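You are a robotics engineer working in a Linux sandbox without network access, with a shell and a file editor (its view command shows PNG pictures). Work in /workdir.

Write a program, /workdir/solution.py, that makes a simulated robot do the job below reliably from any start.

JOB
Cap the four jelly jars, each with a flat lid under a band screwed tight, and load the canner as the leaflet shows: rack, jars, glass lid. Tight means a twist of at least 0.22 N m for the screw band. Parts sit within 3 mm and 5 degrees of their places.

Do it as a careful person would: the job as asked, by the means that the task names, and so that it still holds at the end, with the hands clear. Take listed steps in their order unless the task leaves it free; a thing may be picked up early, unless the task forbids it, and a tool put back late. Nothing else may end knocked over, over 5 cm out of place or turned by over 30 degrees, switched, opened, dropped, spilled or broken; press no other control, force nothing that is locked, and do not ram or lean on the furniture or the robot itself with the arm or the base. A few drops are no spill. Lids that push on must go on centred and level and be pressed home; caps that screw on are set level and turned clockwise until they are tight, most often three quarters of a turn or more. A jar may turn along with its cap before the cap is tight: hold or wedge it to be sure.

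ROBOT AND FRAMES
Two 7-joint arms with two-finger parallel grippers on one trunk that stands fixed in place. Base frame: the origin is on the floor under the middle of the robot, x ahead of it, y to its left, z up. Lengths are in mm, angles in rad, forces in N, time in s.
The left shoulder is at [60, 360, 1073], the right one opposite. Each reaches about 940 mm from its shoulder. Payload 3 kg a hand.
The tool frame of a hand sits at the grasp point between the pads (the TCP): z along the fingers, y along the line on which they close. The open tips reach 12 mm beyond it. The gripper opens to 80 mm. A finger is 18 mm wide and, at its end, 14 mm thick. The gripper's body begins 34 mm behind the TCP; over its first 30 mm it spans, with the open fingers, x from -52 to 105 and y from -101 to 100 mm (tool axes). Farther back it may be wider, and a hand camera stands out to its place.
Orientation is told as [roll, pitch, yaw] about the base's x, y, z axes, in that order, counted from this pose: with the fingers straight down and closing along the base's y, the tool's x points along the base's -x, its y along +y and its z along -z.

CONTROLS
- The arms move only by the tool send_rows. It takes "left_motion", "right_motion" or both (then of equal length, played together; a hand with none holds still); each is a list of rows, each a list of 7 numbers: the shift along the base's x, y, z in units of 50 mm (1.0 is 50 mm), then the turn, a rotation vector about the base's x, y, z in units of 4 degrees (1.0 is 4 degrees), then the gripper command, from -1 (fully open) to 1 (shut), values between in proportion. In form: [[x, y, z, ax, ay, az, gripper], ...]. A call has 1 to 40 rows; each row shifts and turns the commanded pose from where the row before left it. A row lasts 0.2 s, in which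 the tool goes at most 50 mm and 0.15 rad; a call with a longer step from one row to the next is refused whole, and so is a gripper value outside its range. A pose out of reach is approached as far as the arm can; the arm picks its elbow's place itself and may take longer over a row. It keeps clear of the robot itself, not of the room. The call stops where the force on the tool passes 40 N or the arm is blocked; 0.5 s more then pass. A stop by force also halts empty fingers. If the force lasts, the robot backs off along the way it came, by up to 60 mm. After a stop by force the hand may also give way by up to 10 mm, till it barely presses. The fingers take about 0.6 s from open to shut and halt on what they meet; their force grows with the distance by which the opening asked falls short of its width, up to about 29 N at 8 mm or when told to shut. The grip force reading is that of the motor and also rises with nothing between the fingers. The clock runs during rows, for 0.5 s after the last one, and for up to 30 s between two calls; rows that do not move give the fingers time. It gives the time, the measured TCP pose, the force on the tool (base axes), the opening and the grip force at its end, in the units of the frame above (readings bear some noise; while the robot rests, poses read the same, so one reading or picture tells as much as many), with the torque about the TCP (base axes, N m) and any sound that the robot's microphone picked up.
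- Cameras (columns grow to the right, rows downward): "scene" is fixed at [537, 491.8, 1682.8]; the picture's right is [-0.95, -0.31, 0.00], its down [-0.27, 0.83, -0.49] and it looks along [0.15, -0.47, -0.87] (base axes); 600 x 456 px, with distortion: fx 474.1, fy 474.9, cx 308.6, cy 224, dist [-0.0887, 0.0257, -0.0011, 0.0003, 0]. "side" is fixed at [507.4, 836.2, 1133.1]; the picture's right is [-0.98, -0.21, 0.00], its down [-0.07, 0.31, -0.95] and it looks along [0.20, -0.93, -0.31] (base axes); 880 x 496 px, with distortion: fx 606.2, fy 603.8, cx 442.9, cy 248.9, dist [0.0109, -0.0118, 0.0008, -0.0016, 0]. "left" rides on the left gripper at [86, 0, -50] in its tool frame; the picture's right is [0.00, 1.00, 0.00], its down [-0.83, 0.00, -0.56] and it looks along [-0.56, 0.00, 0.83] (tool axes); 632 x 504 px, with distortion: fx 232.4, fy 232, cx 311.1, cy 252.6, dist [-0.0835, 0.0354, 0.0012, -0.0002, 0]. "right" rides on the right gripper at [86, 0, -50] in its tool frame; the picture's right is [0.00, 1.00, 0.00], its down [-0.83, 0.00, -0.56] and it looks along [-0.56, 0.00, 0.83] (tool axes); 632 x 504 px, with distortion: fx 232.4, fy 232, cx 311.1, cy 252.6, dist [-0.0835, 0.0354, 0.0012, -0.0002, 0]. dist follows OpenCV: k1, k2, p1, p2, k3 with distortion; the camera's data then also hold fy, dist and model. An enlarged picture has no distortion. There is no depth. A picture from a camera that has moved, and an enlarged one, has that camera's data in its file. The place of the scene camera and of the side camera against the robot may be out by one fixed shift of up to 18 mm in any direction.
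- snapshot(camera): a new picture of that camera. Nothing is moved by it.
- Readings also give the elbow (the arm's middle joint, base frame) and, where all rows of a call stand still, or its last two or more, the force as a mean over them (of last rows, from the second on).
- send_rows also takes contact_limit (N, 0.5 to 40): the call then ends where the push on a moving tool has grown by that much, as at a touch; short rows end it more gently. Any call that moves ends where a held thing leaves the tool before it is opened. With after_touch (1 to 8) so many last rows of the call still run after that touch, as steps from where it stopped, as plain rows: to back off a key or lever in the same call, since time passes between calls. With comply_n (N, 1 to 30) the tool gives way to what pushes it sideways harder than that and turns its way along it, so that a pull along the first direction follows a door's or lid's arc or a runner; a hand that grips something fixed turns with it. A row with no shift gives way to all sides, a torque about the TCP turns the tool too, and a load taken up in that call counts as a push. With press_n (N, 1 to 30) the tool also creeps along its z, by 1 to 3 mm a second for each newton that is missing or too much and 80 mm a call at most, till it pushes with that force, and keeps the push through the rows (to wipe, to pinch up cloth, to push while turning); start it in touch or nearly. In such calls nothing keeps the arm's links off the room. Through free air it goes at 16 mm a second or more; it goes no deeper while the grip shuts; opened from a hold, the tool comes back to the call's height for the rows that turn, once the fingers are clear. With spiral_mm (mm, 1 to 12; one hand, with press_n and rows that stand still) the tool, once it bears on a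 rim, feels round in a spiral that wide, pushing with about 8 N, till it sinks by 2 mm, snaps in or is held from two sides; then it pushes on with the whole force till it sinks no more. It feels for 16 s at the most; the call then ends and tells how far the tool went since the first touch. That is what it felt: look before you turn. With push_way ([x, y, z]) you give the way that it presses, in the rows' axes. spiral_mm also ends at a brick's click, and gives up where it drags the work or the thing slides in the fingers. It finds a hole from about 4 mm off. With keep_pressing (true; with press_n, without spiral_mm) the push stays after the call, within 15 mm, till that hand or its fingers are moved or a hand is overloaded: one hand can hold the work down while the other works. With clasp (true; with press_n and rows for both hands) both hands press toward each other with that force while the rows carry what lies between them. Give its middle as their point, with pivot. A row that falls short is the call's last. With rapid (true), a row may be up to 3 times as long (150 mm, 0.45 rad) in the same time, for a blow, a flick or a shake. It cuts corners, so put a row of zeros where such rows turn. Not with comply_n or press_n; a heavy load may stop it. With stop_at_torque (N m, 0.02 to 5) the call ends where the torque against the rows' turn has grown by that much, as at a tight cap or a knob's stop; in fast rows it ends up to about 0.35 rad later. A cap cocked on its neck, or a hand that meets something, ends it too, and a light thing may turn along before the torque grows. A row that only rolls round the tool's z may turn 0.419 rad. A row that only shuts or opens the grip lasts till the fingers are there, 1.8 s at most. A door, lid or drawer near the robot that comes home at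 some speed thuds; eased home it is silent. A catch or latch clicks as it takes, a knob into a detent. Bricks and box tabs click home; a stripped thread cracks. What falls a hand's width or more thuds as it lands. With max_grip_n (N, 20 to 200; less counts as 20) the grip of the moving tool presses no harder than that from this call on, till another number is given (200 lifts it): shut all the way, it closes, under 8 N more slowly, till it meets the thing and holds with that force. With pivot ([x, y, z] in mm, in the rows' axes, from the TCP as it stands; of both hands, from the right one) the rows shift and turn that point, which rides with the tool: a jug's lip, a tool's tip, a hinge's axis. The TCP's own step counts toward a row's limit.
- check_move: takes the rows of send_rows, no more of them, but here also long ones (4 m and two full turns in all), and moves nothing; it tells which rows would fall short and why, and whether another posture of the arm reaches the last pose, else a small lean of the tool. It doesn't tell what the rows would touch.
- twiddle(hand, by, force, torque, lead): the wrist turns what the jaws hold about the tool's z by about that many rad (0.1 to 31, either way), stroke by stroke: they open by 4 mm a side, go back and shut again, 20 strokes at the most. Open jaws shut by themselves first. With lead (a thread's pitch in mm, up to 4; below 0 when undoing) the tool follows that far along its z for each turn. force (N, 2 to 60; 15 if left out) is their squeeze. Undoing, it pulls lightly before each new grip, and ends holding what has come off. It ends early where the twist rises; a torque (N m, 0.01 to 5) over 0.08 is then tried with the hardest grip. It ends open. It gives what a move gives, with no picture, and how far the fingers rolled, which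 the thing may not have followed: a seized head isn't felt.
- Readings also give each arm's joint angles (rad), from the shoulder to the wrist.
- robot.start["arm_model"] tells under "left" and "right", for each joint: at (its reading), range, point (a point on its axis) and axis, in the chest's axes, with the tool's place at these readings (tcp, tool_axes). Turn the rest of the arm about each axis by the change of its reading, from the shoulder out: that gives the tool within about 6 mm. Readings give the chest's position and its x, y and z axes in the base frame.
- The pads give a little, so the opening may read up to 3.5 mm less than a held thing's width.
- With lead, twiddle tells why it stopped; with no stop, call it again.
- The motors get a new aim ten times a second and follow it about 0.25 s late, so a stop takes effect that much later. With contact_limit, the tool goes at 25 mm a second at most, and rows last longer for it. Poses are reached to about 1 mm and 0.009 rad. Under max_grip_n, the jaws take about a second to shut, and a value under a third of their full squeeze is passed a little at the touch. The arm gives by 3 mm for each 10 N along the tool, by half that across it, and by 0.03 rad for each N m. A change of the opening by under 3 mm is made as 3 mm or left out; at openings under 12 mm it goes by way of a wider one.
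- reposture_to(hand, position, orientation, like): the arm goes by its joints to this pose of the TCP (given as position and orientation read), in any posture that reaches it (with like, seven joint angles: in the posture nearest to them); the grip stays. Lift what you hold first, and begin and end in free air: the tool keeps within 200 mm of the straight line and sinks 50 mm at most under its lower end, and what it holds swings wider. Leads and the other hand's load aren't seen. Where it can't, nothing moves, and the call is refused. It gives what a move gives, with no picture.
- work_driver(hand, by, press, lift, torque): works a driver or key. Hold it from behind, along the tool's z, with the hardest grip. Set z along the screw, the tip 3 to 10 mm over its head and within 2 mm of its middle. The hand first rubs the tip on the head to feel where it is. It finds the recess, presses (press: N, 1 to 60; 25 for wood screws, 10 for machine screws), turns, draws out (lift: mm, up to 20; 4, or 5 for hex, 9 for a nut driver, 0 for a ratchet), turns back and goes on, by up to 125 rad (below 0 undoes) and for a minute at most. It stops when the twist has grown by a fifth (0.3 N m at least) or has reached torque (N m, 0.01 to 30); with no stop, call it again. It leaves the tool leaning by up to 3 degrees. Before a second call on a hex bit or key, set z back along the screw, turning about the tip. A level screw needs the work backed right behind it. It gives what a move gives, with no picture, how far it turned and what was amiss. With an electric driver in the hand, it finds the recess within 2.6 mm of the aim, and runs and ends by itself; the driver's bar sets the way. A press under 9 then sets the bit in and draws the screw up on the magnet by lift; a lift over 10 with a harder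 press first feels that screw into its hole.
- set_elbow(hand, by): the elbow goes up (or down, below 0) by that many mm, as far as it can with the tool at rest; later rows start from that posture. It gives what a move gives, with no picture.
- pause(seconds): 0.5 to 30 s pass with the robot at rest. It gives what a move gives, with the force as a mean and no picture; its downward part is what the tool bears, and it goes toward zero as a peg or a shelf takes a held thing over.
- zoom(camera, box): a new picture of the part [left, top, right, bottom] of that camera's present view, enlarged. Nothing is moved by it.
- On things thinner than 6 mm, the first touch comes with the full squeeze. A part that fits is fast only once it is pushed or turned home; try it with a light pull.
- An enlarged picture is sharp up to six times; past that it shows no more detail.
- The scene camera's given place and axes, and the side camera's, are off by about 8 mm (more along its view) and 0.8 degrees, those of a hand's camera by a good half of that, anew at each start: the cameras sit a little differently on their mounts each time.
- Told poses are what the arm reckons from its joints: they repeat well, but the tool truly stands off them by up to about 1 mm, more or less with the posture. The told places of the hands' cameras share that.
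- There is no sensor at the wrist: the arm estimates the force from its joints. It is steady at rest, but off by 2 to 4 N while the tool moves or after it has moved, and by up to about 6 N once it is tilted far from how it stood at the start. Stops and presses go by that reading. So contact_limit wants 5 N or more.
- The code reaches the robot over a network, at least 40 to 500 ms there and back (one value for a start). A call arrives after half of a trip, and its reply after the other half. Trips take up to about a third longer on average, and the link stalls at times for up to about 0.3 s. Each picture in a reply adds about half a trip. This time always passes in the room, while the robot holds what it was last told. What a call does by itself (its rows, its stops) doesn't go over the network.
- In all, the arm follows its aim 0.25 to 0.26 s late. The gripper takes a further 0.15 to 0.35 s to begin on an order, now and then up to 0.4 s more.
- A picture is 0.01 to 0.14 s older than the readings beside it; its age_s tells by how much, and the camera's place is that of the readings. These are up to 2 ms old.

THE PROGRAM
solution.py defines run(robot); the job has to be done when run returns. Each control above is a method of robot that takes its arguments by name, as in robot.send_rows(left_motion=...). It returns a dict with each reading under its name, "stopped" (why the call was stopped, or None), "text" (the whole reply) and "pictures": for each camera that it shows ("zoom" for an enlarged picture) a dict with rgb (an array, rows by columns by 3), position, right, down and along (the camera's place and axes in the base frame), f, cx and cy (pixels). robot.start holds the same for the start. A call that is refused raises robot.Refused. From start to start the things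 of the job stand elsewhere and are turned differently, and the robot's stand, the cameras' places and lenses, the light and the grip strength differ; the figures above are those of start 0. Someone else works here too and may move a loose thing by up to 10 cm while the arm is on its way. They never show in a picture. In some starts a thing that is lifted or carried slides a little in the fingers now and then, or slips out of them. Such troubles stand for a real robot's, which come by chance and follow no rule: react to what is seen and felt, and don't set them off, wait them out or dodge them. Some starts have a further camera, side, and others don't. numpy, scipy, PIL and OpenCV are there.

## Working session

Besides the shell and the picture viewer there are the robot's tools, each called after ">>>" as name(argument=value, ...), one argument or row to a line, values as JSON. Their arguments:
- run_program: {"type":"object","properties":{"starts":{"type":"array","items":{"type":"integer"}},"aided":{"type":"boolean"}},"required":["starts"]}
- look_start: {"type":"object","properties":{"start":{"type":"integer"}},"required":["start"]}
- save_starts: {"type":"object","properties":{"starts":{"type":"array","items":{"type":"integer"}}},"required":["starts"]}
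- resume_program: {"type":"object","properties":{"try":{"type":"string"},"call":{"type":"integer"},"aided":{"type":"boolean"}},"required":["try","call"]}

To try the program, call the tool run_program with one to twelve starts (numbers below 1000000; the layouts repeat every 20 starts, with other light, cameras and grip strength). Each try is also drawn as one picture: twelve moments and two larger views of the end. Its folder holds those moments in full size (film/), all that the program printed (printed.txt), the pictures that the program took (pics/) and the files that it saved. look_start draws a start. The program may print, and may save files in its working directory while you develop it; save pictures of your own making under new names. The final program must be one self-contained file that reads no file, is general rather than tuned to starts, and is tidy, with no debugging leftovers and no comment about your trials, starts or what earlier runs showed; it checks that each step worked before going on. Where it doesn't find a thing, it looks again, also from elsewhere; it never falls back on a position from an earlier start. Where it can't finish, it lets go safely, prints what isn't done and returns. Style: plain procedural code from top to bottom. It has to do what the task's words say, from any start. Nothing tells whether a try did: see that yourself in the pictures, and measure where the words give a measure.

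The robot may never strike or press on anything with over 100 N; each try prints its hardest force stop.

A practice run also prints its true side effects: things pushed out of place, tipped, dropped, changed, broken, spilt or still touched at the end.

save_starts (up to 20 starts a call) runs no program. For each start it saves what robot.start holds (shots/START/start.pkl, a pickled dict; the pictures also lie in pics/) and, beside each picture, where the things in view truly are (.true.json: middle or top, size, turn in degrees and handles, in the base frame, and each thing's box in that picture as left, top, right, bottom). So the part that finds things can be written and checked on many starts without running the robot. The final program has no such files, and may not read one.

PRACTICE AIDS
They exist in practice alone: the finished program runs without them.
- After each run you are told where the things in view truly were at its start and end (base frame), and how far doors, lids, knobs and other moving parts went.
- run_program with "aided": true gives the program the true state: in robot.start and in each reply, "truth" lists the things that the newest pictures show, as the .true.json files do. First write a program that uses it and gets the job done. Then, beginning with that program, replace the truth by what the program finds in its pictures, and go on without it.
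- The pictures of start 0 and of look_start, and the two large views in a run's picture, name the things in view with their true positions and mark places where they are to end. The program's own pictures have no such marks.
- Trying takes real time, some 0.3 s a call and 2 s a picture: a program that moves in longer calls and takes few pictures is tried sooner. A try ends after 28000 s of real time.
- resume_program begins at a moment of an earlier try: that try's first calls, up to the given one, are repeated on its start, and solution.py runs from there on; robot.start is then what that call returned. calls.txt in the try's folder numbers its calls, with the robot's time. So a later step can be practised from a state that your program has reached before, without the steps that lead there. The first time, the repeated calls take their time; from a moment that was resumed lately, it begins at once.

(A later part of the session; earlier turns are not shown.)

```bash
    low = np.clip(corners.min(0), 0, size - 100)
    box = np.r_[low, np.clip(corners.max(0), low + 100, size)].astype(int).tolist()
    picture = call("zoom", camera=hand, box=box)["pictures"]["zoom"]
    picture = dict(picture, position=np.array(picture["position"], float), shades={},
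                   axes=np.c_[picture["right"], picture["down"], picture["along"]])
    return mounted(picture, state["mount"][hand])


def tints_fit(pictures, kind, pose):
    """Whether the colours at this pose are those of the kind."""
    picture = min(pictures, key=lambda p: apart(p["position"], pose))
    for radius, z, wanted in KINDS[kind]["tints"]:
        colours = sample(picture, placed(circle(radius, z), pose)[0][None], 0.8)[0]
        colours = colours[np.isfinite(colours).all(1)]
        if not len(colours):
            return False
        red, green, blue = np.median(colours, 0)
        if wanted != ("red" if red - 2 * green + blue > 0.2 else "gold" if green - blue > 0.26 else "grey"):
            return False
    return True


def open_to_view(picture, thing):
    """The part of a thing's outline that lies in the picture and is hidden by nothing else."""
    outline = KINDS[thing["kind"]]["outline"]
    points = placed(outline, thing["pose"])[0]
    at = pixels(picture, points)
    seen = ((at > 0) & (at < picture["rgb"].shape[1::-1])).all(1)
    rays = points[:, None] + np.linspace(0.03, 1, 100)[:, None] * (picture["position"] - points)[:, None]
    for x, y, inner, outer, top in solids(thing):
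        radius = np.hypot(rays[..., 0] - x, rays[..., 1] - y)
        seen &= ~((radius > inner - 1) & (radius < outer + 1) & (rays[..., 2] < top)).any(1)
    for hand, held in state["held"].items():
        if held is not None:
            way = rays - reading(hand, "position") + held["grip"] * UP
            inside = np.hypot(way[..., 0], way[..., 1]) < size_of(held["kind"]) + 1
            seen &= ~(inside & (way[..., 2] < 2) & (way[..., 2] > -KINDS[held["kind"]]["depth"] - 2)).any(1)
    return outline[seen]


def fit(picture, kind, outline, guess, span, rise, tilts=()):
    """The pose of a thing near the guess, and the share of its outline that bears it out."""
    if len(outline) < 20:
        return guess, 0.
    cell = 0.6 if kind in TRAY_GOODS else 1.2
    turns = np.arange(-4, 5) * 0.02 if kind in ANGULAR else (0.,)
    tries = [matches([picture], outline, np.r_[guess[:4], tilt], span, cell, np.arange(-rise, rise + 0.1, 1.5), turns)[0]
             for tilt in [(0., 0.), *tilts]]
    free = [0, 1, 2] + [3] * (kind in ANGULAR) + [4, 5] * bool(tilts)
    return refine([picture], outline, max(tries, key=lambda entry: entry[1])[0], free, 2.5 * cell)
EOF
cat > src/d_plan.py <<'EOF'


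# ---------------------------------------------------------------- choosing grips and viewpoints

YAWS = np.arange(-4.3, 4.3, 0.07)
LEANS = np.radians(np.arange(-20, 25, 2.))
AMPLE_ROOM = 4.


def hand_points(opening):
    """Points on the side of the hand that faces the work, in the tool frame."""
    fingers = [(x, side * (opening / 2 + out), z) for side in (-1, 1) for x in (-9.5, 0, 9.5)
               for out, z in ((0, 11.7), (5, 11.7), (10, 11.7), (14, 11.7), (18, 0), (22, -12), (26, -23), (26, -34))]
    body = [(x, y, z) for y in range(-100, 101, 4) for x, z in ((-18, -34), (18, -34), (-32, -56), (32, -56))]
    bump = [(x, y, -45) for x in range(-52, -29, 4) for y in (-20, 0, 20)]
    camera = [(x, y, -48) for x in range(69, 106, 4) for y in (-16, 0, 16)]
    return np.array(fingers + body + bump + camera, float)


def within_reach(hand, place, yaw, lean):
    low, high = WRIST_RANGE[hand]
    return low < yaw - bearing(hand, place) < high and spare_reach(hand, place, yaw, lean) > 0


def clearances(place, lean, opening, skip):
    """For each yaw, the least gap between the hand and what stands around the place."""
    local = hand_points(opening) @ tool_axes(0., lean).T
    flat = (local @ [1, 1j, 0]) * np.exp(1j * YAWS)[:, None] + place @ [1, 1j, 0]
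    z = place[2] + local[:, 2]
    tray = things("tray")[0]["pose"]
    spot = (flat - tray[:3] @ [1, 1j, 0]) * np.exp(-1j * tray[3])
    beside_rim = abs(np.maximum(abs(spot.real) - 163.5, abs(spot.imag) - 126)) - 1.6
    before_leaflet = np.maximum(tray[0] + 170 + 0.55 * (z - tray[2]) - flat.real, 1.)
    gaps = np.minimum(np.maximum(beside_rim, z - tray[2] - 2.5), before_leaflet)
    for x, y, inner, outer, top in solids(skip):
        distance = apart(np.array([x, y]), place)
        if distance < outer + 130 and top > z.min() - 10 and (distance > 10 or inner > 0):
            radius = abs(flat - x - 1j * y)
            gaps = np.minimum(gaps, np.maximum(np.maximum(inner - radius, radius - outer), z - top))
    return gaps.min(1)


def room(hand, place, lean, opening, skip):
    """The clearance for each yaw in which the arm reaches the place and can lift from it."""
    reachable = np.array([within_reach(hand, place, yaw, lean) and within_reach(hand, np.r_[place[:2], 945.], yaw, lean)
                          for yaw in YAWS])
    if not reachable.any():
        return np.full(len(YAWS), -99.)
    return np.where(reachable, np.minimum(clearances(place, lean, opening, skip), AMPLE_ROOM), -99.)


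def best_yaw(rooms, near):
    return YAWS[np.argmax(rooms - 0.25 * abs(YAWS - near))]


def plan(hand, thing, goal):
    """The grip that leaves most room both at the thing and at its goal, upright and deep if it can be."""
    kind = KINDS[thing["kind"]]
    best = dict(merit=-np.inf)
    higher = (0., 2.5, 5.) if thing["kind"] in JARS else (0.,)
    for cost, lean, grip in sorted((10 * abs(lean) + 0.2 * extra, lean, kind["grip"] + extra) for lean in LEANS for extra in higher):
        if AMPLE_ROOM - cost < best["merit"]:
            break
        putting = room(hand, goal[:3] + grip * UP, lean, kind["width"] + 5, thing)
        if putting.max() - cost > best["merit"]:
            taking = room(hand, thing["pose"][:3] + grip * UP, lean, kind["opening"], thing)
            if thing["kind"] in ANGULAR:
                taking = np.minimum(taking, np.interp(YAWS + goal[3] - thing["pose"][3], YAWS, putting))
            gap = min(taking.max(), putting.max())
            if gap - cost > best["merit"]:
                best = dict(merit=gap - cost, gap=gap, grip=grip, lean=lean, yaw=best_yaw(taking, posture(hand)[1]))
    return best


def safe_height(hand):
    """The height of the TCP at which the hand and its load clear everything on the table."""
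    held = state["held"][hand]
    hang = 12. if held is None else max(12., held["grip"] + KINDS[held["kind"]]["depth"])
    return solids()[:, 4].max(initial=KINDS["canner"]["level"]) + hang + 16


def travel(hand, place, yaw, lean):
    """Rises to a safe height and goes over the place."""
    here, level = posture(hand)[0], safe_height(hand)
    if here[2] < level - 3:
        go(hand, np.r_[here[:2], level], step=20)
    go(hand, np.r_[place[:2], max(place[2], level)], yaw, lean)


def park(hand):
    if np.linalg.norm(posture(hand)[0] - PARK[hand]) > 5:
        travel(hand, PARK[hand], 0., 0. if state["held"][hand] is None else posture(hand)[2])


def view(hand, place, radius, back, height, yaw=None, lean=0.):
    """Photographs the place with the camera that far back from it and over it, or as near to that as the arm reaches."""
    _, yaw_now, lean_now = posture(hand)
    yaw = yaw_now if yaw is None else yaw
    lean = lean if state["held"][hand] is None else lean_now
    level = safe_height(hand)
    for _, extra, turn in sorted((extra / 25 + abs(turn - yaw), extra, turn) for extra in range(0, 300, 10) for turn in YAWS):
        spot = place[:3] - (back + extra) * heading(turn) + height * UP - tool_axes(turn, lean) @ CAMERA_PLACE
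        spot[2] = max(spot[2], level)
        if within_reach(hand, spot, turn, lean):
            travel(hand, spot, turn, lean)
            return photograph(hand, place, radius)
    raise Setback("no viewpoint is within reach")
EOF
cat > src/e_find.py <<'EOF'


# ---------------------------------------------------------------- finding things

# Where to search first: the middle of a part of the table, and how far around it.
SEARCH_AREAS = {"tray": ((740., 230.), 130), "canner": ((730., -20.), 200), "rack": ((730., -230.), 260), "glass": ((780., -330.), 230)}
SEARCH_VIEWS = ((0., 140, 320), (1.3, 140, 300), (-1.3, 140, 300), (0.6, 200, 330), (-0.6, 60, 330))
CALIBRATION_VIEWS = ((1.7, 0., 20, 180), (1.0, 0.3, 130, 200), (0., 0., 120, 180), (-1.0, -0.2, 40, 260),
                     (-1.8, 0.2, 150, 190), (-2.8, 0., 70, 190))


def search(hand, kind):
    """Finds the tray, canner, rack or glass lid: around where it last was, else all over its part of the table."""
    outline, level = KINDS[kind]["outline"], KINDS[kind]["level"]
    middle, span = SEARCH_AREAS[kind]
    areas = [(upright(np.r_[middle, level]), span)]
    for known in things(kind):
        areas.insert(0, (upright(np.r_[known["pose"][:2], level], known["pose"][3]), 130))
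        if known.get("carried"):
            areas.insert(0, (seat(known), 30))
    turns = np.arange(-0.78, 0.79, 0.06) if kind in ANGULAR else (0.,)
    for yaw, back, height in SEARCH_VIEWS:
        for guess, span in areas:
            picture = view(hand, np.r_[guess[:2], 760.], span + size_of(kind), min(back, span), height, yaw)
            for pose, _ in matches([picture], outline, guess, span, 2.5, (-12, -6, 0, 6, 12), turns, count=3):
                pose, support = fit(picture, kind, outline, pose, 8, 8)
                if support > 0.45:
                    return pose
    raise Setback(f"the {kind} was not found")


def refresh(hand, kind):
    """Searches for the one thing of a kind, unless a hand holds it, and gives its record."""
    if not things(kind):
        state["things"].append(dict(kind=kind, pose=search(hand, kind)))
    elif not is_held(things(kind)[0]):
        things(kind)[0]["pose"] = search(hand, kind)
    return things(kind)[0]


def locate(hand, thing):
    """Measures a thing's pose from close by."""
    kind = thing["kind"]
    back, height = (12, 120) if kind in TRAY_GOODS else (35, 280) if kind == "rack" else (60, 210)
    for swing in (0., 1.):
        yaw = posture(hand)[1]
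        yaw -= swing * np.sign(yaw - np.mean(WRIST_RANGE[hand]))
        picture = view(hand, thing["pose"], size_of(kind) + 22, back, height, yaw)
        pose, support = fit(picture, kind, open_to_view(picture, thing), thing["pose"], 14, 9)
        if support > 0.45 and tints_fit([picture], kind, pose):
            thing["pose"] = pose
            return pose
    raise Setback(f"the {kind} is not where it was")


def check_unmoved(hand, thing):
    """A last look, from where the hand is, before it goes down to a thing."""
    picture = photograph(hand, thing["pose"], size_of(thing["kind"]) + 12)
    outline = open_to_view(picture, thing)
    pose, support = fit(picture, thing["kind"], outline, thing["pose"], 6, 3)
    if len(outline) >= 30 and (support < 0.2 or apart(pose, thing["pose"]) > 3.5):
        raise Setback(f"the {thing['kind']} has moved")


def spot_goods(pictures, kinds, middle, span, rises=(-12, -8, -4, 0, 4)):
    """The lids, bands or jars that the pictures show around the middle."""
    seen = []
    for kind in kinds:
        guess = upright(np.r_[middle[:2], KINDS[kind]["level"]])
        for pose, score in matches(pictures, KINDS[kind]["outline"], guess, span, 1.7, rises, count=12):
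            if score > 0.5 and tints_fit(pictures, kind, pose):
                seen.append((score, kind, pose))
    goods = []
    for _, kind, pose in sorted(seen, key=lambda entry: -entry[0]):
        if all(apart(pose, other["pose"]) > 35 for other in goods):
            goods.append(dict(kind=kind, pose=pose))
    return goods


def calibrate(hand, marks, radius, guess):
    """Works out how the hand's camera sits from views of round marks; False if they do not agree."""
    side = 1 if hand == "left" else -1
    reach = np.linalg.norm(marks, axis=1).max() + radius + 25
    lines = []
    for yaw, lean, back, height in CALIBRATION_VIEWS:
        picture = view(hand, guess, reach, back, height, side * yaw, lean)
        seen = sight_lines(picture, marks, radius, guess)
        if len(seen) < len(marks) / 2:
            return False
        lines += seen
    values, misses = solve_mount(lines, marks, guess)
    if np.percentile(misses, 80) > 0.8:
        return False
    state["mount"][hand] = values[:6]
    return True


def calibrate_left():
    """Calibrates the left camera on the flat lids."""
    middle, level = np.array(SEARCH_AREAS["tray"][0]), KINDS["lid"]["level"]
    for yaw in (-1.3, 1.3, 0., -0.6):
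        picture = view("left", np.r_[middle, level], 300, 120, 290, yaw)
        lids = spot_goods([picture], ["lid"], middle, 270, (-12, -6, 0, 6, 12))[:4]
        if len(lids) >= 3:
            rays = np.array([lid["pose"][:3] for lid in lids]) - picture["position"]
            marks = (picture["position"] + rays * (level - picture["position"][2]) / rays[:, 2:])[:, :2]
            if calibrate("left", marks - marks.mean(0), 24.3, upright(np.r_[marks.mean(0), level])):
                return
    raise Setback("the left camera could not be calibrated")


def calibrate_right():
    """Calibrates the right camera on the holes of the rack."""
    for _ in range(3):
        if calibrate("right", HOLES, 3.9, search("right", "rack")):
            return
    raise Setback("the right camera could not be calibrated")


def take_stock():
    """Lists the lids, bands and jars anew, and looks from other sides until they add up to four sets."""
    tray, canner = refresh("left", "tray"), things("canner")[0]
    held = [thing for thing in things(*TRAY_GOODS) if is_held(thing)]
    for turn in (0., 0.5, -0.5):
        pictures = [view("left", tray["pose"], 300, 115, 280, yaw + turn) for yaw in (1.3, 0., -1.3)]
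        goods = [new for new in spot_goods(pictures, TRAY_GOODS, tray["pose"], 270) if not in_canner(new["pose"])]
        if any(jar.get("tight") for jar in things("capped")) and things("rack"):
            inside = [view("left", canner["pose"] - [0, 0, 31, 0, 0, 0], 110, 40, 200, yaw + turn) for yaw in (-1.3, 0.)]
            goods += spot_goods(inside, ["capped"], canner["pose"], 75, (-4, 0, 4, 8, 12))
        count = {kind: sum(thing["kind"] == kind for thing in goods + held) for kind in TRAY_GOODS}
        if (sum(count[kind] for kind in JARS) == 4 and count["lid"] == count["jar"]
                and count["band"] == count["jar"] + count["lidded"]):
            break
    outline = KINDS["tray"]["outline"]
    guess = upright(np.r_[tray["pose"][:2], KINDS["tray"]["level"]], tray["pose"][3])
    guess, _ = matches(pictures, outline, guess, 12, 1.2, (-3, 0, 3), np.arange(-2, 3) * 0.015)[0]
    tray["pose"], _ = refine(pictures, outline, guess, range(4), 2.)
    tight = [jar["pose"] for jar in things("capped") if jar.get("tight") and not is_held(jar)]
    found = [new for new in goods if new["kind"] == "capped"]
    for new in found:
        new["tight"] = state["tightened"] >= count["capped"] or any(apart(pose, new["pose"]) < 15 for pose in tight)
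    state["things"] = [thing for thing in state["things"] if thing["kind"] not in TRAY_GOODS] + goods + held
EOF
cat > src/f_handle.py <<'EOF'


# ---------------------------------------------------------------- picking up and putting down

def lower(hand, place, yaw, lean, beyond=0.):
    """Goes down slowly to the place, or that far beyond it; gives the height over it of a touch, or None."""
    for gap, step in ((12., 5.), (4., 4.), (-beyond, 2.)):
        if posture(hand)[0][2] > place[2] + gap + 1:
            if not move(hand, place + gap * UP, yaw, lean, step=step, contact_limit=8):
                return reading(hand, "position")[2] - place[2]
    return None


def holds(hand, kind):
    return abs(reading(hand, "width") - KINDS[kind]["width"] + 1) < 3.5 and reading(hand, "gripper_force") > 8


def shut(hand, kind):
    if kind == "lid":
        set_opening(hand, KINDS[kind]["width"] - 9, 20)
    else:
        set_opening(hand, 0)
    if not holds(hand, kind):
        raise Setback(f"the {hand} hand missed the {kind}")


def let_go(hand, opening):
    set_opening(hand, opening)
    state["held"][hand] = None
    move(hand, posture(hand)[0] + 25 * UP, step=8)


def take_hold(hand, thing, grip, yaw, lean):
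    place = thing["pose"][:3] + grip * UP
    state["opening"][hand] = KINDS[thing["kind"]]["opening"]
    travel(hand, place, yaw, lean)
    go(hand, place + 40 * UP, yaw, lean, step=15)
    check_unmoved(hand, thing)
    if (lower(hand, place, yaw, lean) or 0.) > 3:
        raise Setback(f"something is in the way of the {thing['kind']}")
    shut(hand, thing["kind"])


def pick(hand, thing, goal):
    """Lifts a thing in a grip that also suits its goal."""
    if state["held"][hand] is thing:
        return
    put_back(hand)
    locate(hand, thing)
    way = plan(hand, thing, goal)
    if way["gap"] < 0:
        raise Setback(f"there is no room to grip the {thing['kind']}")
    take_hold(hand, thing, way["grip"], way["yaw"], way["lean"])
    state["held"][hand] = thing
    thing.update(grip=way["grip"], grasp=thing["pose"][3] - way["yaw"], setbacks=0)
    if not move(hand, posture(hand)[0] + 15 * UP, step=5) or not holds(hand, thing["kind"]):
        raise Setback(f"the {thing['kind']} did not come along")


def held_pose(hand):
    """Measures the pose of the held thing, which may have slid or tilted in the fingers."""
    thing = state["held"][hand]
    name, kind = thing["kind"], KINDS[thing["kind"]]
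    yaw = posture(hand)[1]
    guess = upright(reading(hand, "position") - thing["grip"] * UP, yaw + thing["grasp"])
    if holds(hand, name):
        picture = photograph(hand, guess, size_of(name) + (30 if name in JARS else 14))
        sides = kind.get("sides", kind["outline"][:0])
        outline = np.r_[kind["outline"], sides[placed(sides, guess)[1] @ heading(yaw) < -0.6]]
        tilts = [angle * heading(yaw + np.pi / 2)[:2] for angle in (-0.3, -0.2, -0.1, 0.1, 0.2, 0.3)]
        pose, support = fit(picture, name, outline, guess, 12, 9, tilts)
        if support > 0.3:
            return pose
    raise Setback(f"the {name} is not in the {hand} hand as it should be")


def levelled(hand, pose):
    """The lean that brings the held thing level, and the thing's place in the tool frame."""
    _, yaw, lean = posture(hand)
    here, axes = tool(hand)
    tilt = frame_of(pose)[:, 2] @ heading(yaw)
    if abs(tilt) > (0.06 if state["held"][hand]["kind"] == "lid" else 0.02):
        lean -= tilt
    return lean, (pose[:3] - here) @ axes * [1, 0, 1]


def put(hand, goal, base=None, hover=35.):
    """Sets the held thing down at the goal, on or in the base, and lets go once it bears there."""
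    thing = state["held"][hand]
    name, kind = thing["kind"], KINDS[thing["kind"]]
    _, yaw, lean = posture(hand)
    place = goal[:3] + thing["grip"] * UP
    rooms = room(hand, place, lean, kind["width"] + 5, thing)
    if rooms.max() < -0.5:
        raise Setback(f"there is no room to set the {name} down")
    yaw = goal[3] - thing["grasp"] if name in ANGULAR else best_yaw(rooms, yaw)
    travel(hand, place, yaw, lean)
    if posture(hand)[0][2] > place[2] + hover + 5:
        go(hand, place + hover * UP, yaw, lean, step=15)
    pose = held_pose(hand)
    if base is not None:
        check_unmoved(hand, base)
    lean, offset = levelled(hand, pose)
    if name in ANGULAR:
        yaw += goal[3] - pose[3]
    place = goal[:3] - tool_axes(yaw, lean) @ offset
    if apart(place, posture(hand)[0]) > 2 or abs(lean - posture(hand)[2]) > 0.02:
        go(hand, np.r_[place[:2], posture(hand)[0][2]], yaw, lean, step=5, turn=0.05)
    touch = lower(hand, place, yaw, lean, beyond=7)
    if touch is None or touch > 4:
        raise Setback(f"the {name} did not come to rest at its place")
    thing["pose"] = goal.copy()
    let_go(hand, kind["width"] + 5 if name == "capped" else kind["opening"])


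def free_spots(thing):
    """Poses on the tray's two outer rows that have room for the thing."""
    spots = np.array([(x, y, KINDS[thing["kind"]]["depth"] - 6.5, 0, 0) for x in range(-120, 121, 10) for y in (-83, 83)])
    others = [other["pose"] for other in things(*TRAY_GOODS) if other is not thing]
    return [upright(spot) for spot in placed(spots, things("tray")[0]["pose"])[0]
            if all(apart(spot, other) > 74 for other in others)]


def put_back(hand):
    """Empties the hand: its load goes back where it came from, or to a free spot nearby."""
    thing = state["held"][hand]
    if thing is None:
        return
    goal = upright(thing["pose"], thing["pose"][3])
    if thing["kind"] in TRAY_GOODS and any(apart(goal, other["pose"]) < 58 for other in things(*TRAY_GOODS) if other is not thing):
        goal = min(free_spots(thing), key=lambda spot: apart(spot, goal), default=goal)
    try:
        put(hand, goal)
    except Setback:
        place, (_, yaw, lean) = goal[:3] + thing["grip"] * UP, posture(hand)
        yaw = best_yaw(room(hand, place, lean, KINDS[thing["kind"]]["opening"], thing), yaw)
        travel(hand, place, yaw, lean)
        lower(hand, place, yaw, lean, beyond=7)
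        let_go(hand, KINDS[thing["kind"]]["opening"])
        raise
EOF
cat > src/g_job.py <<'EOF'


# ---------------------------------------------------------------- capping the jars

LID_RISE = 1.5          # the top of a lid over the jar's mouth
BAND_START = 9.3        # the top of a band over the mouth, where its thread begins
BAND_HOME = 2.6         # and where it ends
THREAD_PITCH = 5.
TIGHT_TORQUE = 0.46     # as read; twice what is asked, since the arm only estimates it
TWIST_PLACE = np.array([650., 250., 990.])
TWIST_YAWS = (-0.9, -2.3)
SIDE_YAW, SIDE_LEAN = np.pi / 2, 1.33
SIDE_ROUTE = ((np.array([600., -150., 1060.]), 0.), (np.array([650., -50., 1040.]), SIDE_LEAN))


def forget(thing):
    state["things"] = [other for other in state["things"] if other is not thing]


def can_screw(jar, pose, margin):
    """Whether the left hand could turn all the way round on the jar at this pose."""
    place = np.r_[pose[:2], ground(pose) + KINDS["capped"]["depth"] + 4]
    return (spare_reach("left", place, 0., 0.) > 3 * margin and not in_canner(pose)
            and clearances(place, 0., KINDS["capped"]["opening"], jar).min() > min(margin, 2.))


def bring_nearer(jar):
    spots = [spot for spot in free_spots(jar) if can_screw(jar, spot, 6.)]
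    if not spots:
        raise Setback("there is no free spot to cap a jar on")
    goal = min(spots, key=lambda spot: apart(spot, jar["pose"]))
    pick("left", jar, goal)
    put("left", goal)


def lay_on(jar, kind, rise):
    """Fetches the handiest lid or band and sets it on the jar with its top that far over the jar's."""
    if not things(kind):
        raise Setback(f"no {kind} is in sight")
    goal = upright(locate("left", jar)[:3] + rise * UP)
    part = max(things(kind), key=lambda part: np.inf if is_held(part)
               else plan("left", part, goal)["merit"] - 0.002 * apart(part["pose"], goal))
    pick("left", part, goal)
    put("left", goal, jar)
    forget(part)


def lay_lid(jar):
    lay_on(jar, "lid", LID_RISE + 1.7)
    mouth = jar["pose"]
    jar.update(kind="lidded", pose=upright(mouth[:3] + LID_RISE * UP))
    off = locate("left", jar) - mouth
    if np.hypot(*off[:2]) > 1.2:
        # Pinching lid and neck together along the offset centres the one on the other.
        across = np.arctan2(off[1], off[0]) + np.pi / 2
        middle = bearing("left", mouth) + np.mean(WRIST_RANGE["left"])
        jar["pose"][:2] -= off[:2] / 2
        take_hold("left", jar, KINDS["lidded"]["grip"], middle + (across - middle + np.pi / 2) % np.pi - np.pi / 2, 0.)
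        let_go("left", KINDS["lidded"]["opening"])


def lay_band(jar):
    lay_on(jar, "band", BAND_START - LID_RISE)
    jar.update(kind="capped", pose=upright(jar["pose"][:3] + (BAND_START - LID_RISE) * UP))


def band_is_down(jar):
    return jar["pose"][2] - ground(jar["pose"]) < KINDS["capped"]["depth"] + 2.5


def run_down(jar):
    """Turns the band down its thread in two long strokes, pressing lightly, until the jar turns along."""
    put_back("left")
    locate("left", jar)
    first, stroke, press = bearing("left", jar["pose"]) + WRIST_RANGE["left"][1] - 0.1, 4.9, 4.5
    take_hold("left", jar, 4., first, 0.)
    for number in range(2):
        if number:
            go("left", posture("left")[0], first, 0., turn=0.3)
            shut("left", "capped")
        top = posture("left")[0]
        end = top - (press + THREAD_PITCH * stroke / (2 * np.pi)) * UP
        if not (move("left", top - press * UP, step=2, pressing=True)
                and move("left", end, first - stroke, 0., turn=0.14, pressing=True)):
            raise Setback("the band jammed")
        move("left", np.r_[top[:2], reading("left", "position")[2]], step=2, pressing=True)
        set_opening("left", KINDS["capped"]["opening"])
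    move("left", posture("left")[0] + 25 * UP, step=8)
    jar["pose"][2] = ground(jar["pose"]) + KINDS["capped"]["depth"]
    locate("left", jar)
    if not band_is_down(jar):
        raise Setback("the band did not go down its thread")
    jar["down"] = True


def twist_tight():
    """Turns the band clockwise in small steps, while the right hand holds the jar, until the wrist feels it tight."""
    for _ in range(3):
        yaw, torque = TWIST_YAWS[0], 0.
        while yaw > TWIST_YAWS[1]:
            yaw -= 0.02 if torque > 0.15 else 0.04
            move("left", yaw=yaw, pressing=True)
            torque = reading("left", "moment")[2]
            if torque >= TIGHT_TORQUE:
                return
        set_opening("left", KINDS["capped"]["opening"])
        move("left", yaw=TWIST_YAWS[0])
        shut("left", "capped")
    raise Setback("the band does not tighten")


def withdraw_right():
    """Opens the right hand and takes it back from beside the left one, the way it came."""
    set_opening("right", 80)
    here = posture("right")[0]
    if here[1] > TWIST_PLACE[1] - 70:
        go("right", here - 52 * tool_axes(SIDE_YAW, SIDE_LEAN)[:, 2], step=10)
        go("right", posture("right")[0] + [0, -57, 27])
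    for place, lean in SIDE_ROUTE[::-1]:
        go("right", place, SIDE_YAW, lean)


def tighten(jar):
    """Lifts the jar by its band, grips its body from the side with the right hand, and twists the band tight."""
    pick("left", jar, jar["pose"])
    home = upright(jar["pose"])
    travel("left", TWIST_PLACE, TWIST_YAWS[0], posture("left")[2])
    lean, offset = levelled("left", held_pose("left"))
    go("left", TWIST_PLACE - tool_axes(TWIST_YAWS[0], lean) @ offset, TWIST_YAWS[0], lean, step=5, turn=0.05)
    body, fingers = TWIST_PLACE - 44.5 * UP, tool_axes(SIDE_YAW, SIDE_LEAN)[:, 2]
    state["opening"]["right"] = 80
    for place, lean in SIDE_ROUTE:
        go("right", place, SIDE_YAW, lean)
    go("right", body + [0, -110, 40], SIDE_YAW, SIDE_LEAN)
    go("right", body - 55 * fingers, SIDE_YAW, SIDE_LEAN, step=15)
    go("right", body - 3 * fingers, SIDE_YAW, SIDE_LEAN, step=8)
    shut("right", "capped")
    twist_tight()
    jar["tight"] = True
    state["tightened"] += 1
    withdraw_right()
    put("left", home)


def cap_jars():
    park("right")
    if not state["mount"]["left"].any():
        calibrate_left()
    refresh("left", "canner")
    take_stock()
    for _ in range(30):
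        waiting = [jar for jar in things(*JARS) if not jar.get("tight")]
        if not waiting:
            break
        placed_well = {id(jar): can_screw(jar, jar["pose"], 3. if jar["kind"] == "jar" else 0.5) for jar in waiting}
        jar = min(waiting, key=lambda jar: (not is_held(jar), -JARS.index(jar["kind"]), not placed_well[id(jar)], jar["pose"][0]))
        if jar.get("down"):
            tighten(jar)
        elif is_held(jar) or not placed_well[id(jar)]:
            bring_nearer(jar)
        elif jar["kind"] == "jar":
            lay_lid(jar)
        elif jar["kind"] == "lidded":
            lay_band(jar)
        else:
            run_down(jar)
    put_back("left")
    if sum(bool(jar.get("tight")) for jar in things("capped")) != 4:
        raise Setback("not all four jars are capped")


# ---------------------------------------------------------------- loading the canner

def seat_with_right(kind, hover, leeway):
    """Carries the rack or the glass lid to its seat, and again until it is measured to sit there."""
    park("left")
    if not state["mount"]["right"].any():
        calibrate_right()
    canner, thing = refresh("right", "canner"), refresh("right", kind)
    for _ in range(4):
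        locate("right", canner)
        if in_canner(thing["pose"]) and not is_held(thing):
            miss = locate("right", thing) - seat(thing)
            if np.hypot(*miss[:2]) < leeway and abs(miss[2]) < 4 and abs(miss[3]) < 0.04:
                return
        pick("right", thing, seat(thing))
        thing["carried"] = True
        put("right", seat(thing), canner, hover)
    raise Setback(f"the {kind} does not sit at its place")


def place_rack():
    seat_with_right("rack", 115, 1.6)


def is_loaded(jar):
    return not is_held(jar) and any(apart(jar["pose"], pocket) < 4.5 and jar["pose"][2] < pocket[2] + 4 for pocket in pockets())


def load_jar(hand, jar, pocket):
    park("left" if hand == "right" else "right")
    rack = things("rack")[0]
    locate(hand, things("canner")[0])
    locate(hand, rack)
    goal = min(pockets(), key=lambda other: apart(other, pocket))
    pick(hand, jar, goal)
    put(hand, goal, rack, 115)
    locate(hand, jar)
    if not is_loaded(jar):
        raise Setback("the jar does not stand in its pocket")


def load_jars():
    rack = things("rack")[0]
    if state["unsure"]:
        park("right")
        refresh("left", "canner")
        rack["pose"] = seat(rack)
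        take_stock()
        for thing in [rack] + [jar for jar in things("capped") if in_canner(jar["pose"]) and not is_held(jar)]:
            locate("left", thing)
    for _ in range(8):
        waiting = [jar for jar in things("capped") if not is_loaded(jar)]
        waiting = [jar for jar in waiting if is_held(jar) or in_canner(jar["pose"])] or waiting
        if not waiting:
            break
        others = [jar["pose"] for jar in things("capped") if is_loaded(jar) or (len(waiting) > 1 and in_canner(jar["pose"]))]
        free = [pocket for pocket in pockets() if all(apart(pocket, other) > 45 for other in others)]
        pocket = max(free or pockets(), key=lambda pocket: apart(pocket, SHOULDER["left"]))
        ways = [(hand, jar) for jar in waiting for hand in ("left", "right") if not is_held(jar) or state["held"][hand] is jar]
        load_jar(*max(ways, key=lambda way: plan(*way, pocket)["merit"] + (way[0] == "left") + 0.001 * way[1]["pose"][0]), pocket)
    if sum(map(is_loaded, things("capped"))) != 4:
        raise Setback("not all four jars are in the rack")


def place_glass():
    seat_with_right("glass", 35, 2.5)


# ---------------------------------------------------------------- the whole job

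def recover():
    """After a setback: finds out what the hands still hold, frees the empty ones and lifts them clear."""
    if posture("right")[2] > 0.6:
        if state["held"]["left"] is not None and holds("right", "capped"):
            set_opening("left", 0)
        withdraw_right()
    for hand, held in state["held"].items():
        set_opening(hand, state["opening"][hand], 20 if held is not None and held["kind"] == "lid" else 200)
        if held is not None and not holds(hand, held["kind"]):
            held["pose"][:2] = posture(hand)[0][:2]
            state["held"][hand] = held = None
        if held is None:
            set_opening(hand, min(80., max(state["opening"][hand], reading(hand, "width") + 6)))
        travel(hand, *posture(hand))
        if held is not None:
            held["setbacks"] += 1
            if held["setbacks"] > 1:
                put_back(hand)


def attempt(step):
    """Does a step of the job; after a setback it recovers, looks again and goes on from there."""
    state["unsure"] = False
    for _ in range(10):
        try:
            if state["unsure"]:
                recover()
            step()
            return True
        except (Setback, state["robot"].Refused) as reason:
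            print(f"Setback: {reason}.")
            state["unsure"] = True
    return False


def clear_hands():
    for hand in ("right", "left"):
        put_back(hand)
        park(hand)


def run(robot):
    state.update(robot=robot, readings=dict(robot.start), things=[], tightened=0, opening={"left": 80, "right": 80},
                 held={"left": None, "right": None}, mount={"left": np.zeros(6), "right": np.zeros(6)})
    state["aim"] = {"left": tool("left"), "right": tool("right")}
    steps = [("capping the jars", cap_jars), ("putting the rack in", place_rack),
             ("loading the jars", load_jars), ("putting the glass lid on", place_glass)]
    while steps and attempt(steps[0][1]):
        del steps[0]
    if steps:
        attempt(lambda: (recover(), clear_hands()))
        print("Not done: " + ", ".join(name for name, _ in steps) + ".")
    elif attempt(clear_hands):
        print("Done: the jars are capped and the canner is loaded.")
EOF
cat > src/z_debug.py <<'EOF'


# ---- debug harness ----
import pickle as _pk, sys as _sys, traceback as _tb
np.set_printoptions(suppress=True, linewidth=200, precision=2)
_LOG=[]; _N=[0]
def _stack():
    f=_sys._getframe(2); n=[]
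    while f and f.f_code.co_name not in('_run0','run','attempt'):
        if not f.f_code.co_name.startswith(('_','<')) and f.f_code.co_name not in ('move','go','cap_jars','lay_on','seat_with_right','load_jars'): n.append(f.f_code.co_name)
        f=f.f_back
    return '/'.join(n[::-1])
_call=call
def call(control,**a):
    r=_call(control,**a); _N[0]+=1
    if control=='send_rows':
        h='left' if 'left_motion' in a else 'right'
        notes=[l for l in r['text'].split('\n') if not l.startswith(('time:','left_','right_','chest')) and 'allow a turn' not in l and l.strip()]
        p,ax=tool(h); y=np.arctan2(-ax[0,1],ax[1,1]); l=np.arctan2(ax[:,2]@heading(y),-ax[2,2])
        f=_sys._getframe(1); e=(' e%s'%(p-f.f_locals['here']).round(1)) if f.f_code.co_name=='move' else ''
        print(f"   . {_N[0]} t{r['time']:.0f} {_stack()} {h[0]} {p}{e} y{y:.3f} l{l:.3f} w{r[h+'_width']} g{r[h+'_gripper_force']} F{r[h+'_wrist_force']} M{r[h+'_moment'][2]}"+(f" R{r['right_moment'][2]}" if 'twist' in _stack() else ""),*(['NOTE']+notes if notes else []))
    elif 'truth' in r:
        t=r['truth']; state['truth']=t['things'] if isinstance(t,dict) else t
    return r
_fit=fit
_NAMES={'lid':'flat jar lid','lidded':'flat jar lid','band':'screw band','capped':'screw band','jar':'grape jelly jar','tray':'canning tray','rack':'jar rack','canner':'enamel canner','glass':'glass canner lid'}
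def fit(picture,kind,outline,guess,span,rise,tilts=()):
    pose,s=_fit(picture,kind,outline,guess,span,rise,tilts)
    T=sorted([t for t in state.get('truth',[]) if t['name']==_NAMES[kind]],key=lambda t:np.linalg.norm(np.array(t['centre'])-pose[:3]))[:1]
    print(f"FIT {_N[0]} {_stack()} {kind} {pose[:3]} {np.degrees(pose[3:]).round(1)} d{(pose-guess)[:3].round(1)} s{s:.2f}/{len(outline)}",*[f"| {t['centre'][:2]} {t['foot_top_z'][1]} y{t['yaw']} t{t['tilt']}" for t in T])
    _LOG.append(dict(n=_N[0],where=_stack(),kind=kind,outline=outline,guess=guess.copy(),pose=pose.copy(),support=s,truth=T,all=state.get('truth'),pic={k:v for k,v in picture.items() if k not in('shades','rgb')}))
    return pose,s
_spot=spot_goods
def spot_goods(pictures,kinds,middle,*a):
    g=_spot(pictures,kinds,middle,*a)
    print('GOODS',_N[0],*[t['kind']+str(t['pose'][:3].round().astype(int).tolist()).replace(' ','') for t in sorted(g,key=lambda t:t['kind'])])
    _LOG.append(dict(n=_N[0],where='goods',middle=middle,truth=state.get('truth'),pics=[{k:v for k,v in p.items() if k not in('shades','rgb')} for p in pictures]))
    return g
_solve=solve_mount
def solve_mount(*a):
    v,m=_solve(*a); print('MOUNT',v[:7],len(m),np.percentile(m,[50,80,100])); return v,m
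_plan=plan
def plan(hand,thing,goal):
    w=_plan(hand,thing,goal)
    if _sys._getframe(1).f_code.co_name=='pick': print('PLAN',hand,thing['kind'],*[f'{k} {v:.2f}' for k,v in w.items()])
    return w
_run0=run
def run(robot):
    try: _run0(robot)
    except Exception: print(_tb.format_exc())
    _pk.dump(_LOG,open('log.pkl','wb'))
    print(('\n'+' '*60)*45+'end')
EOF
cat > src/y_half.py <<'EOF'
def cap_jars():
    park("right")
    if not state["mount"]["left"].any():
        calibrate_left()
    refresh("left", "canner")
    take_stock()
    KINDS["capped"]=dict(KINDS["jar"])
    for j in things("jar"): j.update(kind="capped",tight=True)
    _NAMES['capped']='grape jelly jar'
    state["tightened"]=4
EOF
./build.sh; cat src/y_half.py >> solution.py; python3 -m pyflakes solution.py 2>&1 | head; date
```

```text
1172 solution.py
python3.13: No module named pyflakes
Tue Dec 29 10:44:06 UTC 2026
```

```bash
cd /workdir; wc -l src/* solution.py; tail -12 solution.py; python3 - <<'EOF'
import ast,builtins
src=open('solution.py').read(); t=ast.parse(src)
defined=set(dir(builtins))
for n in ast.walk(t):
    if isinstance(n,(ast.FunctionDef,ast.ClassDef)): defined.add(n.name)
    elif isinstance(n,ast.Name) and isinstance(n.ctx,ast.Store): defined.add(n.id)
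    elif isinstance(n,ast.arg): defined.add(n.arg)
    elif isinstance(n,ast.alias): defined.add((n.asname or n.name).split('.')[0])
    elif isinstance(n,ast.ExceptHandler) and n.name: defined.add(n.name)
print('undefined:',sorted({n.id for n in ast.walk(t) if isinstance(n,ast.Name) and n.id not in defined}))
EOF
```

```text
   117 src/a_motion.py
   168 src/b_vision.py
   151 src/c_things.py
   107 src/d_plan.py
   142 src/e_find.py
   140 src/f_handle.py
   295 src/g_job.py
    56 src/gather.py
    10 src/y_half.py
    52 src/z_debug.py
  1182 solution.py
  2420 total
    _pk.dump(_LOG,open('log.pkl','wb'))
    print(('\n'+' '*60)*45+'end')
def cap_jars():
    park("right")
    if not state["mount"]["left"].any():
        calibrate_left()
    refresh("left", "canner")
    take_stock()
    KINDS["capped"]=dict(KINDS["jar"])
    for j in things("jar"): j.update(kind="capped",tight=True)
    _NAMES['capped']='grape jelly jar'
    state["tightened"]=4
undefined: []
```

>>> run_program(
  starts=[1,2,13,19],
  aided=true,
)

```text
start 1: the program ran to its end; ended at 346 s after 207 calls; force stops 0; side effects: none; picture: runs/020_start1/film.png
truly, at the start (base frame, mm): enamel canner middle [685.0, -30.0, 800.0], turned 0.0 degrees; jar rack middle [665.0, -250.0, 792.0], turned -90.0 degrees; glass canner lid middle [840.0, -400.0, 771.0], turned -90.0 degrees; grape jelly jar middle [615.0, 159.0, 784.0], turned -88.0 degrees; flat jar lid middle [612.0, 242.0, 765.0], turned -88.0 degrees; grape jelly jar middle [695.0, 162.0, 784.0], turned -88.0 degrees; flat jar lid middle [692.0, 245.0, 765.0], turned -88.0 degrees; grape jelly jar middle [775.0, 165.0, 784.0], turned -88.0 degrees; flat jar lid middle [772.0, 248.0, 765.0], turned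 -88.0 degrees; grape jelly jar middle [855.0, 168.0, 784.0], turned -88.0 degrees; flat jar lid middle [852.0, 251.0, 765.0], turned -88.0 degrees; screw band middle [609.0, 324.0, 761.0], turned -88.0 degrees; screw band middle [689.0, 328.0, 761.0], turned -88.0 degrees; screw band middle [768.0, 331.0, 761.0], turned -88.0 degrees; screw band middle [848.0, 334.0, 761.0], turned -88.0 degrees
truly, at the end (base frame, mm): enamel canner middle [685.0, -30.0, 800.0], turned 0.0 degrees; jar rack middle [685.0, -30.0, 796.0], turned -90.0 degrees; glass canner lid middle [686.0, -30.0, 864.0], turned -90.0 degrees; grape jelly jar middle [645.0, -70.0, 787.0], turned -88.0 degrees; flat jar lid middle [612.0, 242.0, 765.0], turned -88.0 degrees; grape jelly jar middle [726.0, 9.0, 787.0], turned -88.0 degrees; flat jar lid middle [692.0, 245.0, 765.0], turned -88.0 degrees; grape jelly jar middle [726.0, -71.0, 787.0], turned -148.0 degrees; flat jar lid middle [772.0, 248.0, 765.0], turned -88.0 degrees; grape jelly jar middle [645.0, 10.0, 787.0], turned -140.0 degrees; flat jar lid middle [852.0, 251.0, 765.0], turned -88.0 degrees; screw band middle [609.0, 324.0, 761.0], turned -88.0 degrees; screw band middle [689.0, 328.0, 761.0], turned -88.0 degrees; screw band middle [768.0, 331.0, 761.0], turned -88.0 degrees; screw band middle [848.0, 334.0, 761.0], turned -88.0 degrees; canning tray middle [732.0, 246.0, 756.0], turned -88.0 degrees
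                                                        
                                                            
                                                            
                                                            
                                                            
                                                            
                                                            
                                                            
                                                            
                                                            
                                                            
                                                            
                                                            
                                                            
                                                            
                                                            
                                                            
                                                            
                                                            
                                                            
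                                                            
                                                            
                                                            
                                                            
                                                            
                                                            
                                                            
                                                            
                                                            
                                                            
                                                            
                                                            
                                                            
                                                            
                                                            
                                                            
                                                            
                                                            
                                                            
                                                            
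                                                            end

start 2: the program ran to its end; ended at 588 s after 366 calls; force stops 0; side effects: none; picture: runs/020_start2/film.png
truly, at the start (base frame, mm): enamel canner middle [771.0, 14.0, 800.0], turned 2.0 degrees; jar rack middle [646.0, -258.0, 792.0], turned -93.0 degrees; glass canner lid middle [840.0, -400.0, 771.0], turned -90.0 degrees; grape jelly jar middle [614.0, 186.0, 784.0], turned -91.0 degrees; flat jar lid middle [616.0, 269.0, 765.0], turned -91.0 degrees; grape jelly jar middle [694.0, 184.0, 784.0], turned -91.0 degrees; flat jar lid middle [696.0, 267.0, 765.0], turned -91.0 degrees; grape jelly jar middle [774.0, 182.0, 784.0], turned -91.0 degrees; flat jar lid middle [776.0, 265.0, 765.0], turned -91.0 degrees; grape jelly jar middle [854.0, 181.0, 784.0], turned -91.0 degrees; flat jar lid middle [856.0, 264.0, 765.0], turned -91.0 degrees; screw band middle [617.0, 352.0, 761.0], turned -91.0 degrees; screw band middle [697.0, 350.0, 761.0], turned -91.0 degrees; screw band middle [777.0, 348.0, 761.0], turned -91.0 degrees; screw band middle [857.0, 347.0, 761.0], turned -91.0 degrees; canning tray middle [736.0, 266.0, 756.0], turned -91.0 degrees
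truly, at the end (base frame, mm): enamel canner middle [771.0, 14.0, 800.0], turned 2.0 degrees; jar rack middle [770.0, 14.0, 796.0], turned -89.0 degrees; glass canner lid middle [772.0, 14.0, 864.0], turned 26.0 degrees; grape jelly jar middle [812.0, -26.0, 787.0], turned -99.0 degrees; flat jar lid middle [616.0, 268.0, 765.0], turned -91.0 degrees; grape jelly jar middle [730.0, 52.0, 787.0], turned -31.0 degrees; flat jar lid middle [696.0, 267.0, 765.0], turned -91.0 degrees; grape jelly jar middle [732.0, -27.0, 787.0], turned -91.0 degrees; flat jar lid middle [776.0, 265.0, 765.0], turned -91.0 degrees; grape jelly jar middle [810.0, 55.0, 787.0], turned -91.0 degrees; flat jar lid middle [856.0, 264.0, 765.0], turned -91.0 degrees; screw band middle [617.0, 351.0, 761.0], turned -91.0 degrees; screw band middle [697.0, 350.0, 761.0], turned -91.0 degrees; screw band middle [777.0, 348.0, 761.0], turned -91.0 degrees; screw band middle [857.0, 347.0, 761.0], turned -91.0 degrees; canning tray middle [736.0, 266.0, 756.0], turned -91.0 degrees
                                                        
                                                            
                                                            
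                                                            
                                                            
                                                            
                                                            
                                                            
                                                            
                                                            
                                                            
                                                            
                                                            
                                                            
                                                            
                                                            
                                                            
                                                            
                                                            
                                                            
                                                            
                                                            
                                                            
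                                                            
                                                            
                                                            
                                                            
                                                            
                                                            
                                                            
                                                            
                                                            
                                                            
                                                            
                                                            
                                                            
                                                            
                                                            
                                                            
                                                            
                                                            end

start 13: the program ran to its end; ended at 977 s after 554 calls; force stops 0; side effects: none; picture: runs/020_start13/film.png
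truly, at the start (base frame, mm): enamel canner middle [773.0, -20.0, 800.0], turned 4.0 degrees; jar rack middle [654.0, -271.0, 792.0], turned -88.0 degrees; glass canner lid middle [840.0, -400.0, 771.0], turned -90.0 degrees; grape jelly jar middle [623.0, 167.0, 784.0], turned -88.0 degrees; flat jar lid middle [621.0, 250.0, 765.0], turned -88.0 degrees; grape jelly jar middle [703.0, 170.0, 784.0], turned -88.0 degrees; flat jar lid middle [700.0, 252.0, 765.0], turned -88.0 degrees; grape jelly jar middle [783.0, 172.0, 784.0], turned -88.0 degrees; flat jar lid middle [780.0, 255.0, 765.0], turned -88.0 degrees; grape jelly jar middle [863.0, 175.0, 784.0], turned -88.0 degrees; flat jar lid middle [860.0, 258.0, 765.0], turned -88.0 degrees; screw band middle [618.0, 333.0, 761.0], turned -88.0 degrees; screw band middle [698.0, 335.0, 761.0], turned -88.0 degrees; screw band middle [778.0, 338.0, 761.0], turned -88.0 degrees; screw band middle [857.0, 341.0, 761.0], turned -88.0 degrees; canning tray middle [740.0, 254.0, 756.0], turned -88.0 degrees
truly, at the end (base frame, mm): enamel canner middle [773.0, -20.0, 800.0], turned 4.0 degrees; jar rack middle [773.0, -21.0, 796.0], turned -86.0 degrees; glass canner lid middle [840.0, -400.0, 771.0], turned -90.0 degrees; grape jelly jar middle [816.0, -59.0, 787.0], turned 129.0 degrees; flat jar lid middle [621.0, 250.0, 765.0], turned -88.0 degrees; grape jelly jar middle [703.0, 170.0, 784.0], turned -88.0 degrees; flat jar lid middle [700.0, 252.0, 765.0], turned -88.0 degrees; grape jelly jar middle [767.0, 197.0, 784.0], turned -88.0 degrees; flat jar lid middle [780.0, 255.0, 765.0], turned -88.0 degrees; grape jelly jar middle [810.0, 22.0, 787.0], turned -96.0 degrees; flat jar lid middle [860.0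, 258.0, 765.0], turned -88.0 degrees; screw band middle [618.0, 333.0, 761.0], turned -88.0 degrees; screw band middle [698.0, 335.0, 761.0], turned -88.0 degrees; screw band middle [778.0, 338.0, 761.0], turned -88.0 degrees; screw band middle [857.0, 341.0, 761.0], turned -88.0 degrees; canning tray middle [740.0, 254.0, 756.0], turned -88.0 degrees
                                                        
                                                            
                                                            
                                                            
                                                            
                                                            
                                                            
                                                            
                                                            
                                                            
                                                            
                                                            
                                                            
                                                            
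                                                            
                                                            
                                                            
                                                            
                                                            
                                                            
                                                            
                                                            
                                                            
                                                            
                                                            
                                                            
                                                            
                                                            
                                                            
                                                            
                                                            
                                                            
                                                            
                                                            
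                                                            
                                                            
                                                            
                                                            
                                                            
                                                            
                                                            end

start 19: the program ran to its end; ended at 317 s after 249 calls; force stops 0; side effects: none; picture: runs/020_start19/film.png
truly, at the start (base frame, mm): enamel canner middle [732.0, -26.0, 800.0], turned 0.0 degrees; jar rack middle [654.0, -248.0, 792.0], turned -93.0 degrees; glass canner lid middle [840.0, -400.0, 771.0], turned -90.0 degrees; grape jelly jar middle [631.0, 151.0, 784.0], turned -90.0 degrees; flat jar lid middle [631.0, 234.0, 765.0], turned -90.0 degrees; grape jelly jar middle [711.0, 151.0, 784.0], turned -90.0 degrees; flat jar lid middle [711.0, 234.0, 765.0], turned -90.0 degrees; grape jelly jar middle [791.0, 152.0, 784.0], turned -90.0 degrees; flat jar lid middle [791.0, 235.0, 765.0], turned -90.0 degrees; grape jelly jar middle [871.0, 152.0, 784.0], turned -90.0 degrees; flat jar lid middle [871.0, 235.0, 765.0], turned -90.0 degrees; screw band middle [631.0, 317.0, 761.0], turned -90.0 degrees; screw band middle [711.0, 317.0, 761.0], turned -90.0 degrees; screw band middle [791.0, 318.0, 761.0], turned -90.0 degrees; screw band middle [871.0, 318.0, 761.0], turned -90.0 degrees; canning tray middle [751.0, 235.0, 756.0], turned -90.0 degrees
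truly, at the end (base frame, mm): enamel canner middle [732.0, -26.0, 800.0], turned 0.0 degrees; jar rack middle [654.0, -248.0, 792.0], turned -94.0 degrees; glass canner lid middle [840.0, -400.0, 771.0], turned -90.0 degrees; grape jelly jar middle [631.0, 151.0, 784.0], turned -90.0 degrees; flat jar lid middle [631.0, 234.0, 765.0], turned -90.0 degrees; grape jelly jar middle [711.0, 151.0, 784.0], turned -90.0 degrees; flat jar lid middle [711.0, 234.0, 765.0], turned -90.0 degrees; grape jelly jar middle [791.0, 152.0, 784.0], turned -90.0 degrees; flat jar lid middle [791.0, 235.0, 765.0], turned -90.0 degrees; grape jelly jar middle [871.0, 152.0, 784.0], turned -90.0 degrees; flat jar lid middle [871.0, 235.0, 765.0], turned -90.0 degrees; screw band middle [631.0, 317.0, 761.0], turned -90.0 degrees; screw band middle [711.0, 317.0, 761.0], turned -90.0 degrees; screw band middle [791.0, 318.0, 761.0], turned -90.0 degrees; screw band middle [871.0, 318.0, 761.0], turned -90.0 degrees; canning tray middle [751.0, 235.0, 756.0], turned -90.0 degrees
                                                        
                                                            
                                                            
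                                                            
                                                            
                                                            
                                                            
                                                            
                                                            
                                                            
                                                            
                                                            
                                                            
                                                            
                                                            
                                                            
                                                            
                                                            
                                                            
                                                            
                                                            
                                                            
                                                            
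                                                            
                                                            
                                                            
                                                            
                                                            
                                                            
                                                            
                                                            
                                                            
                                                            
                                                            
                                                            
                                                            
                                                            
                                                            
                                                            
                                                            
                                                            end
```

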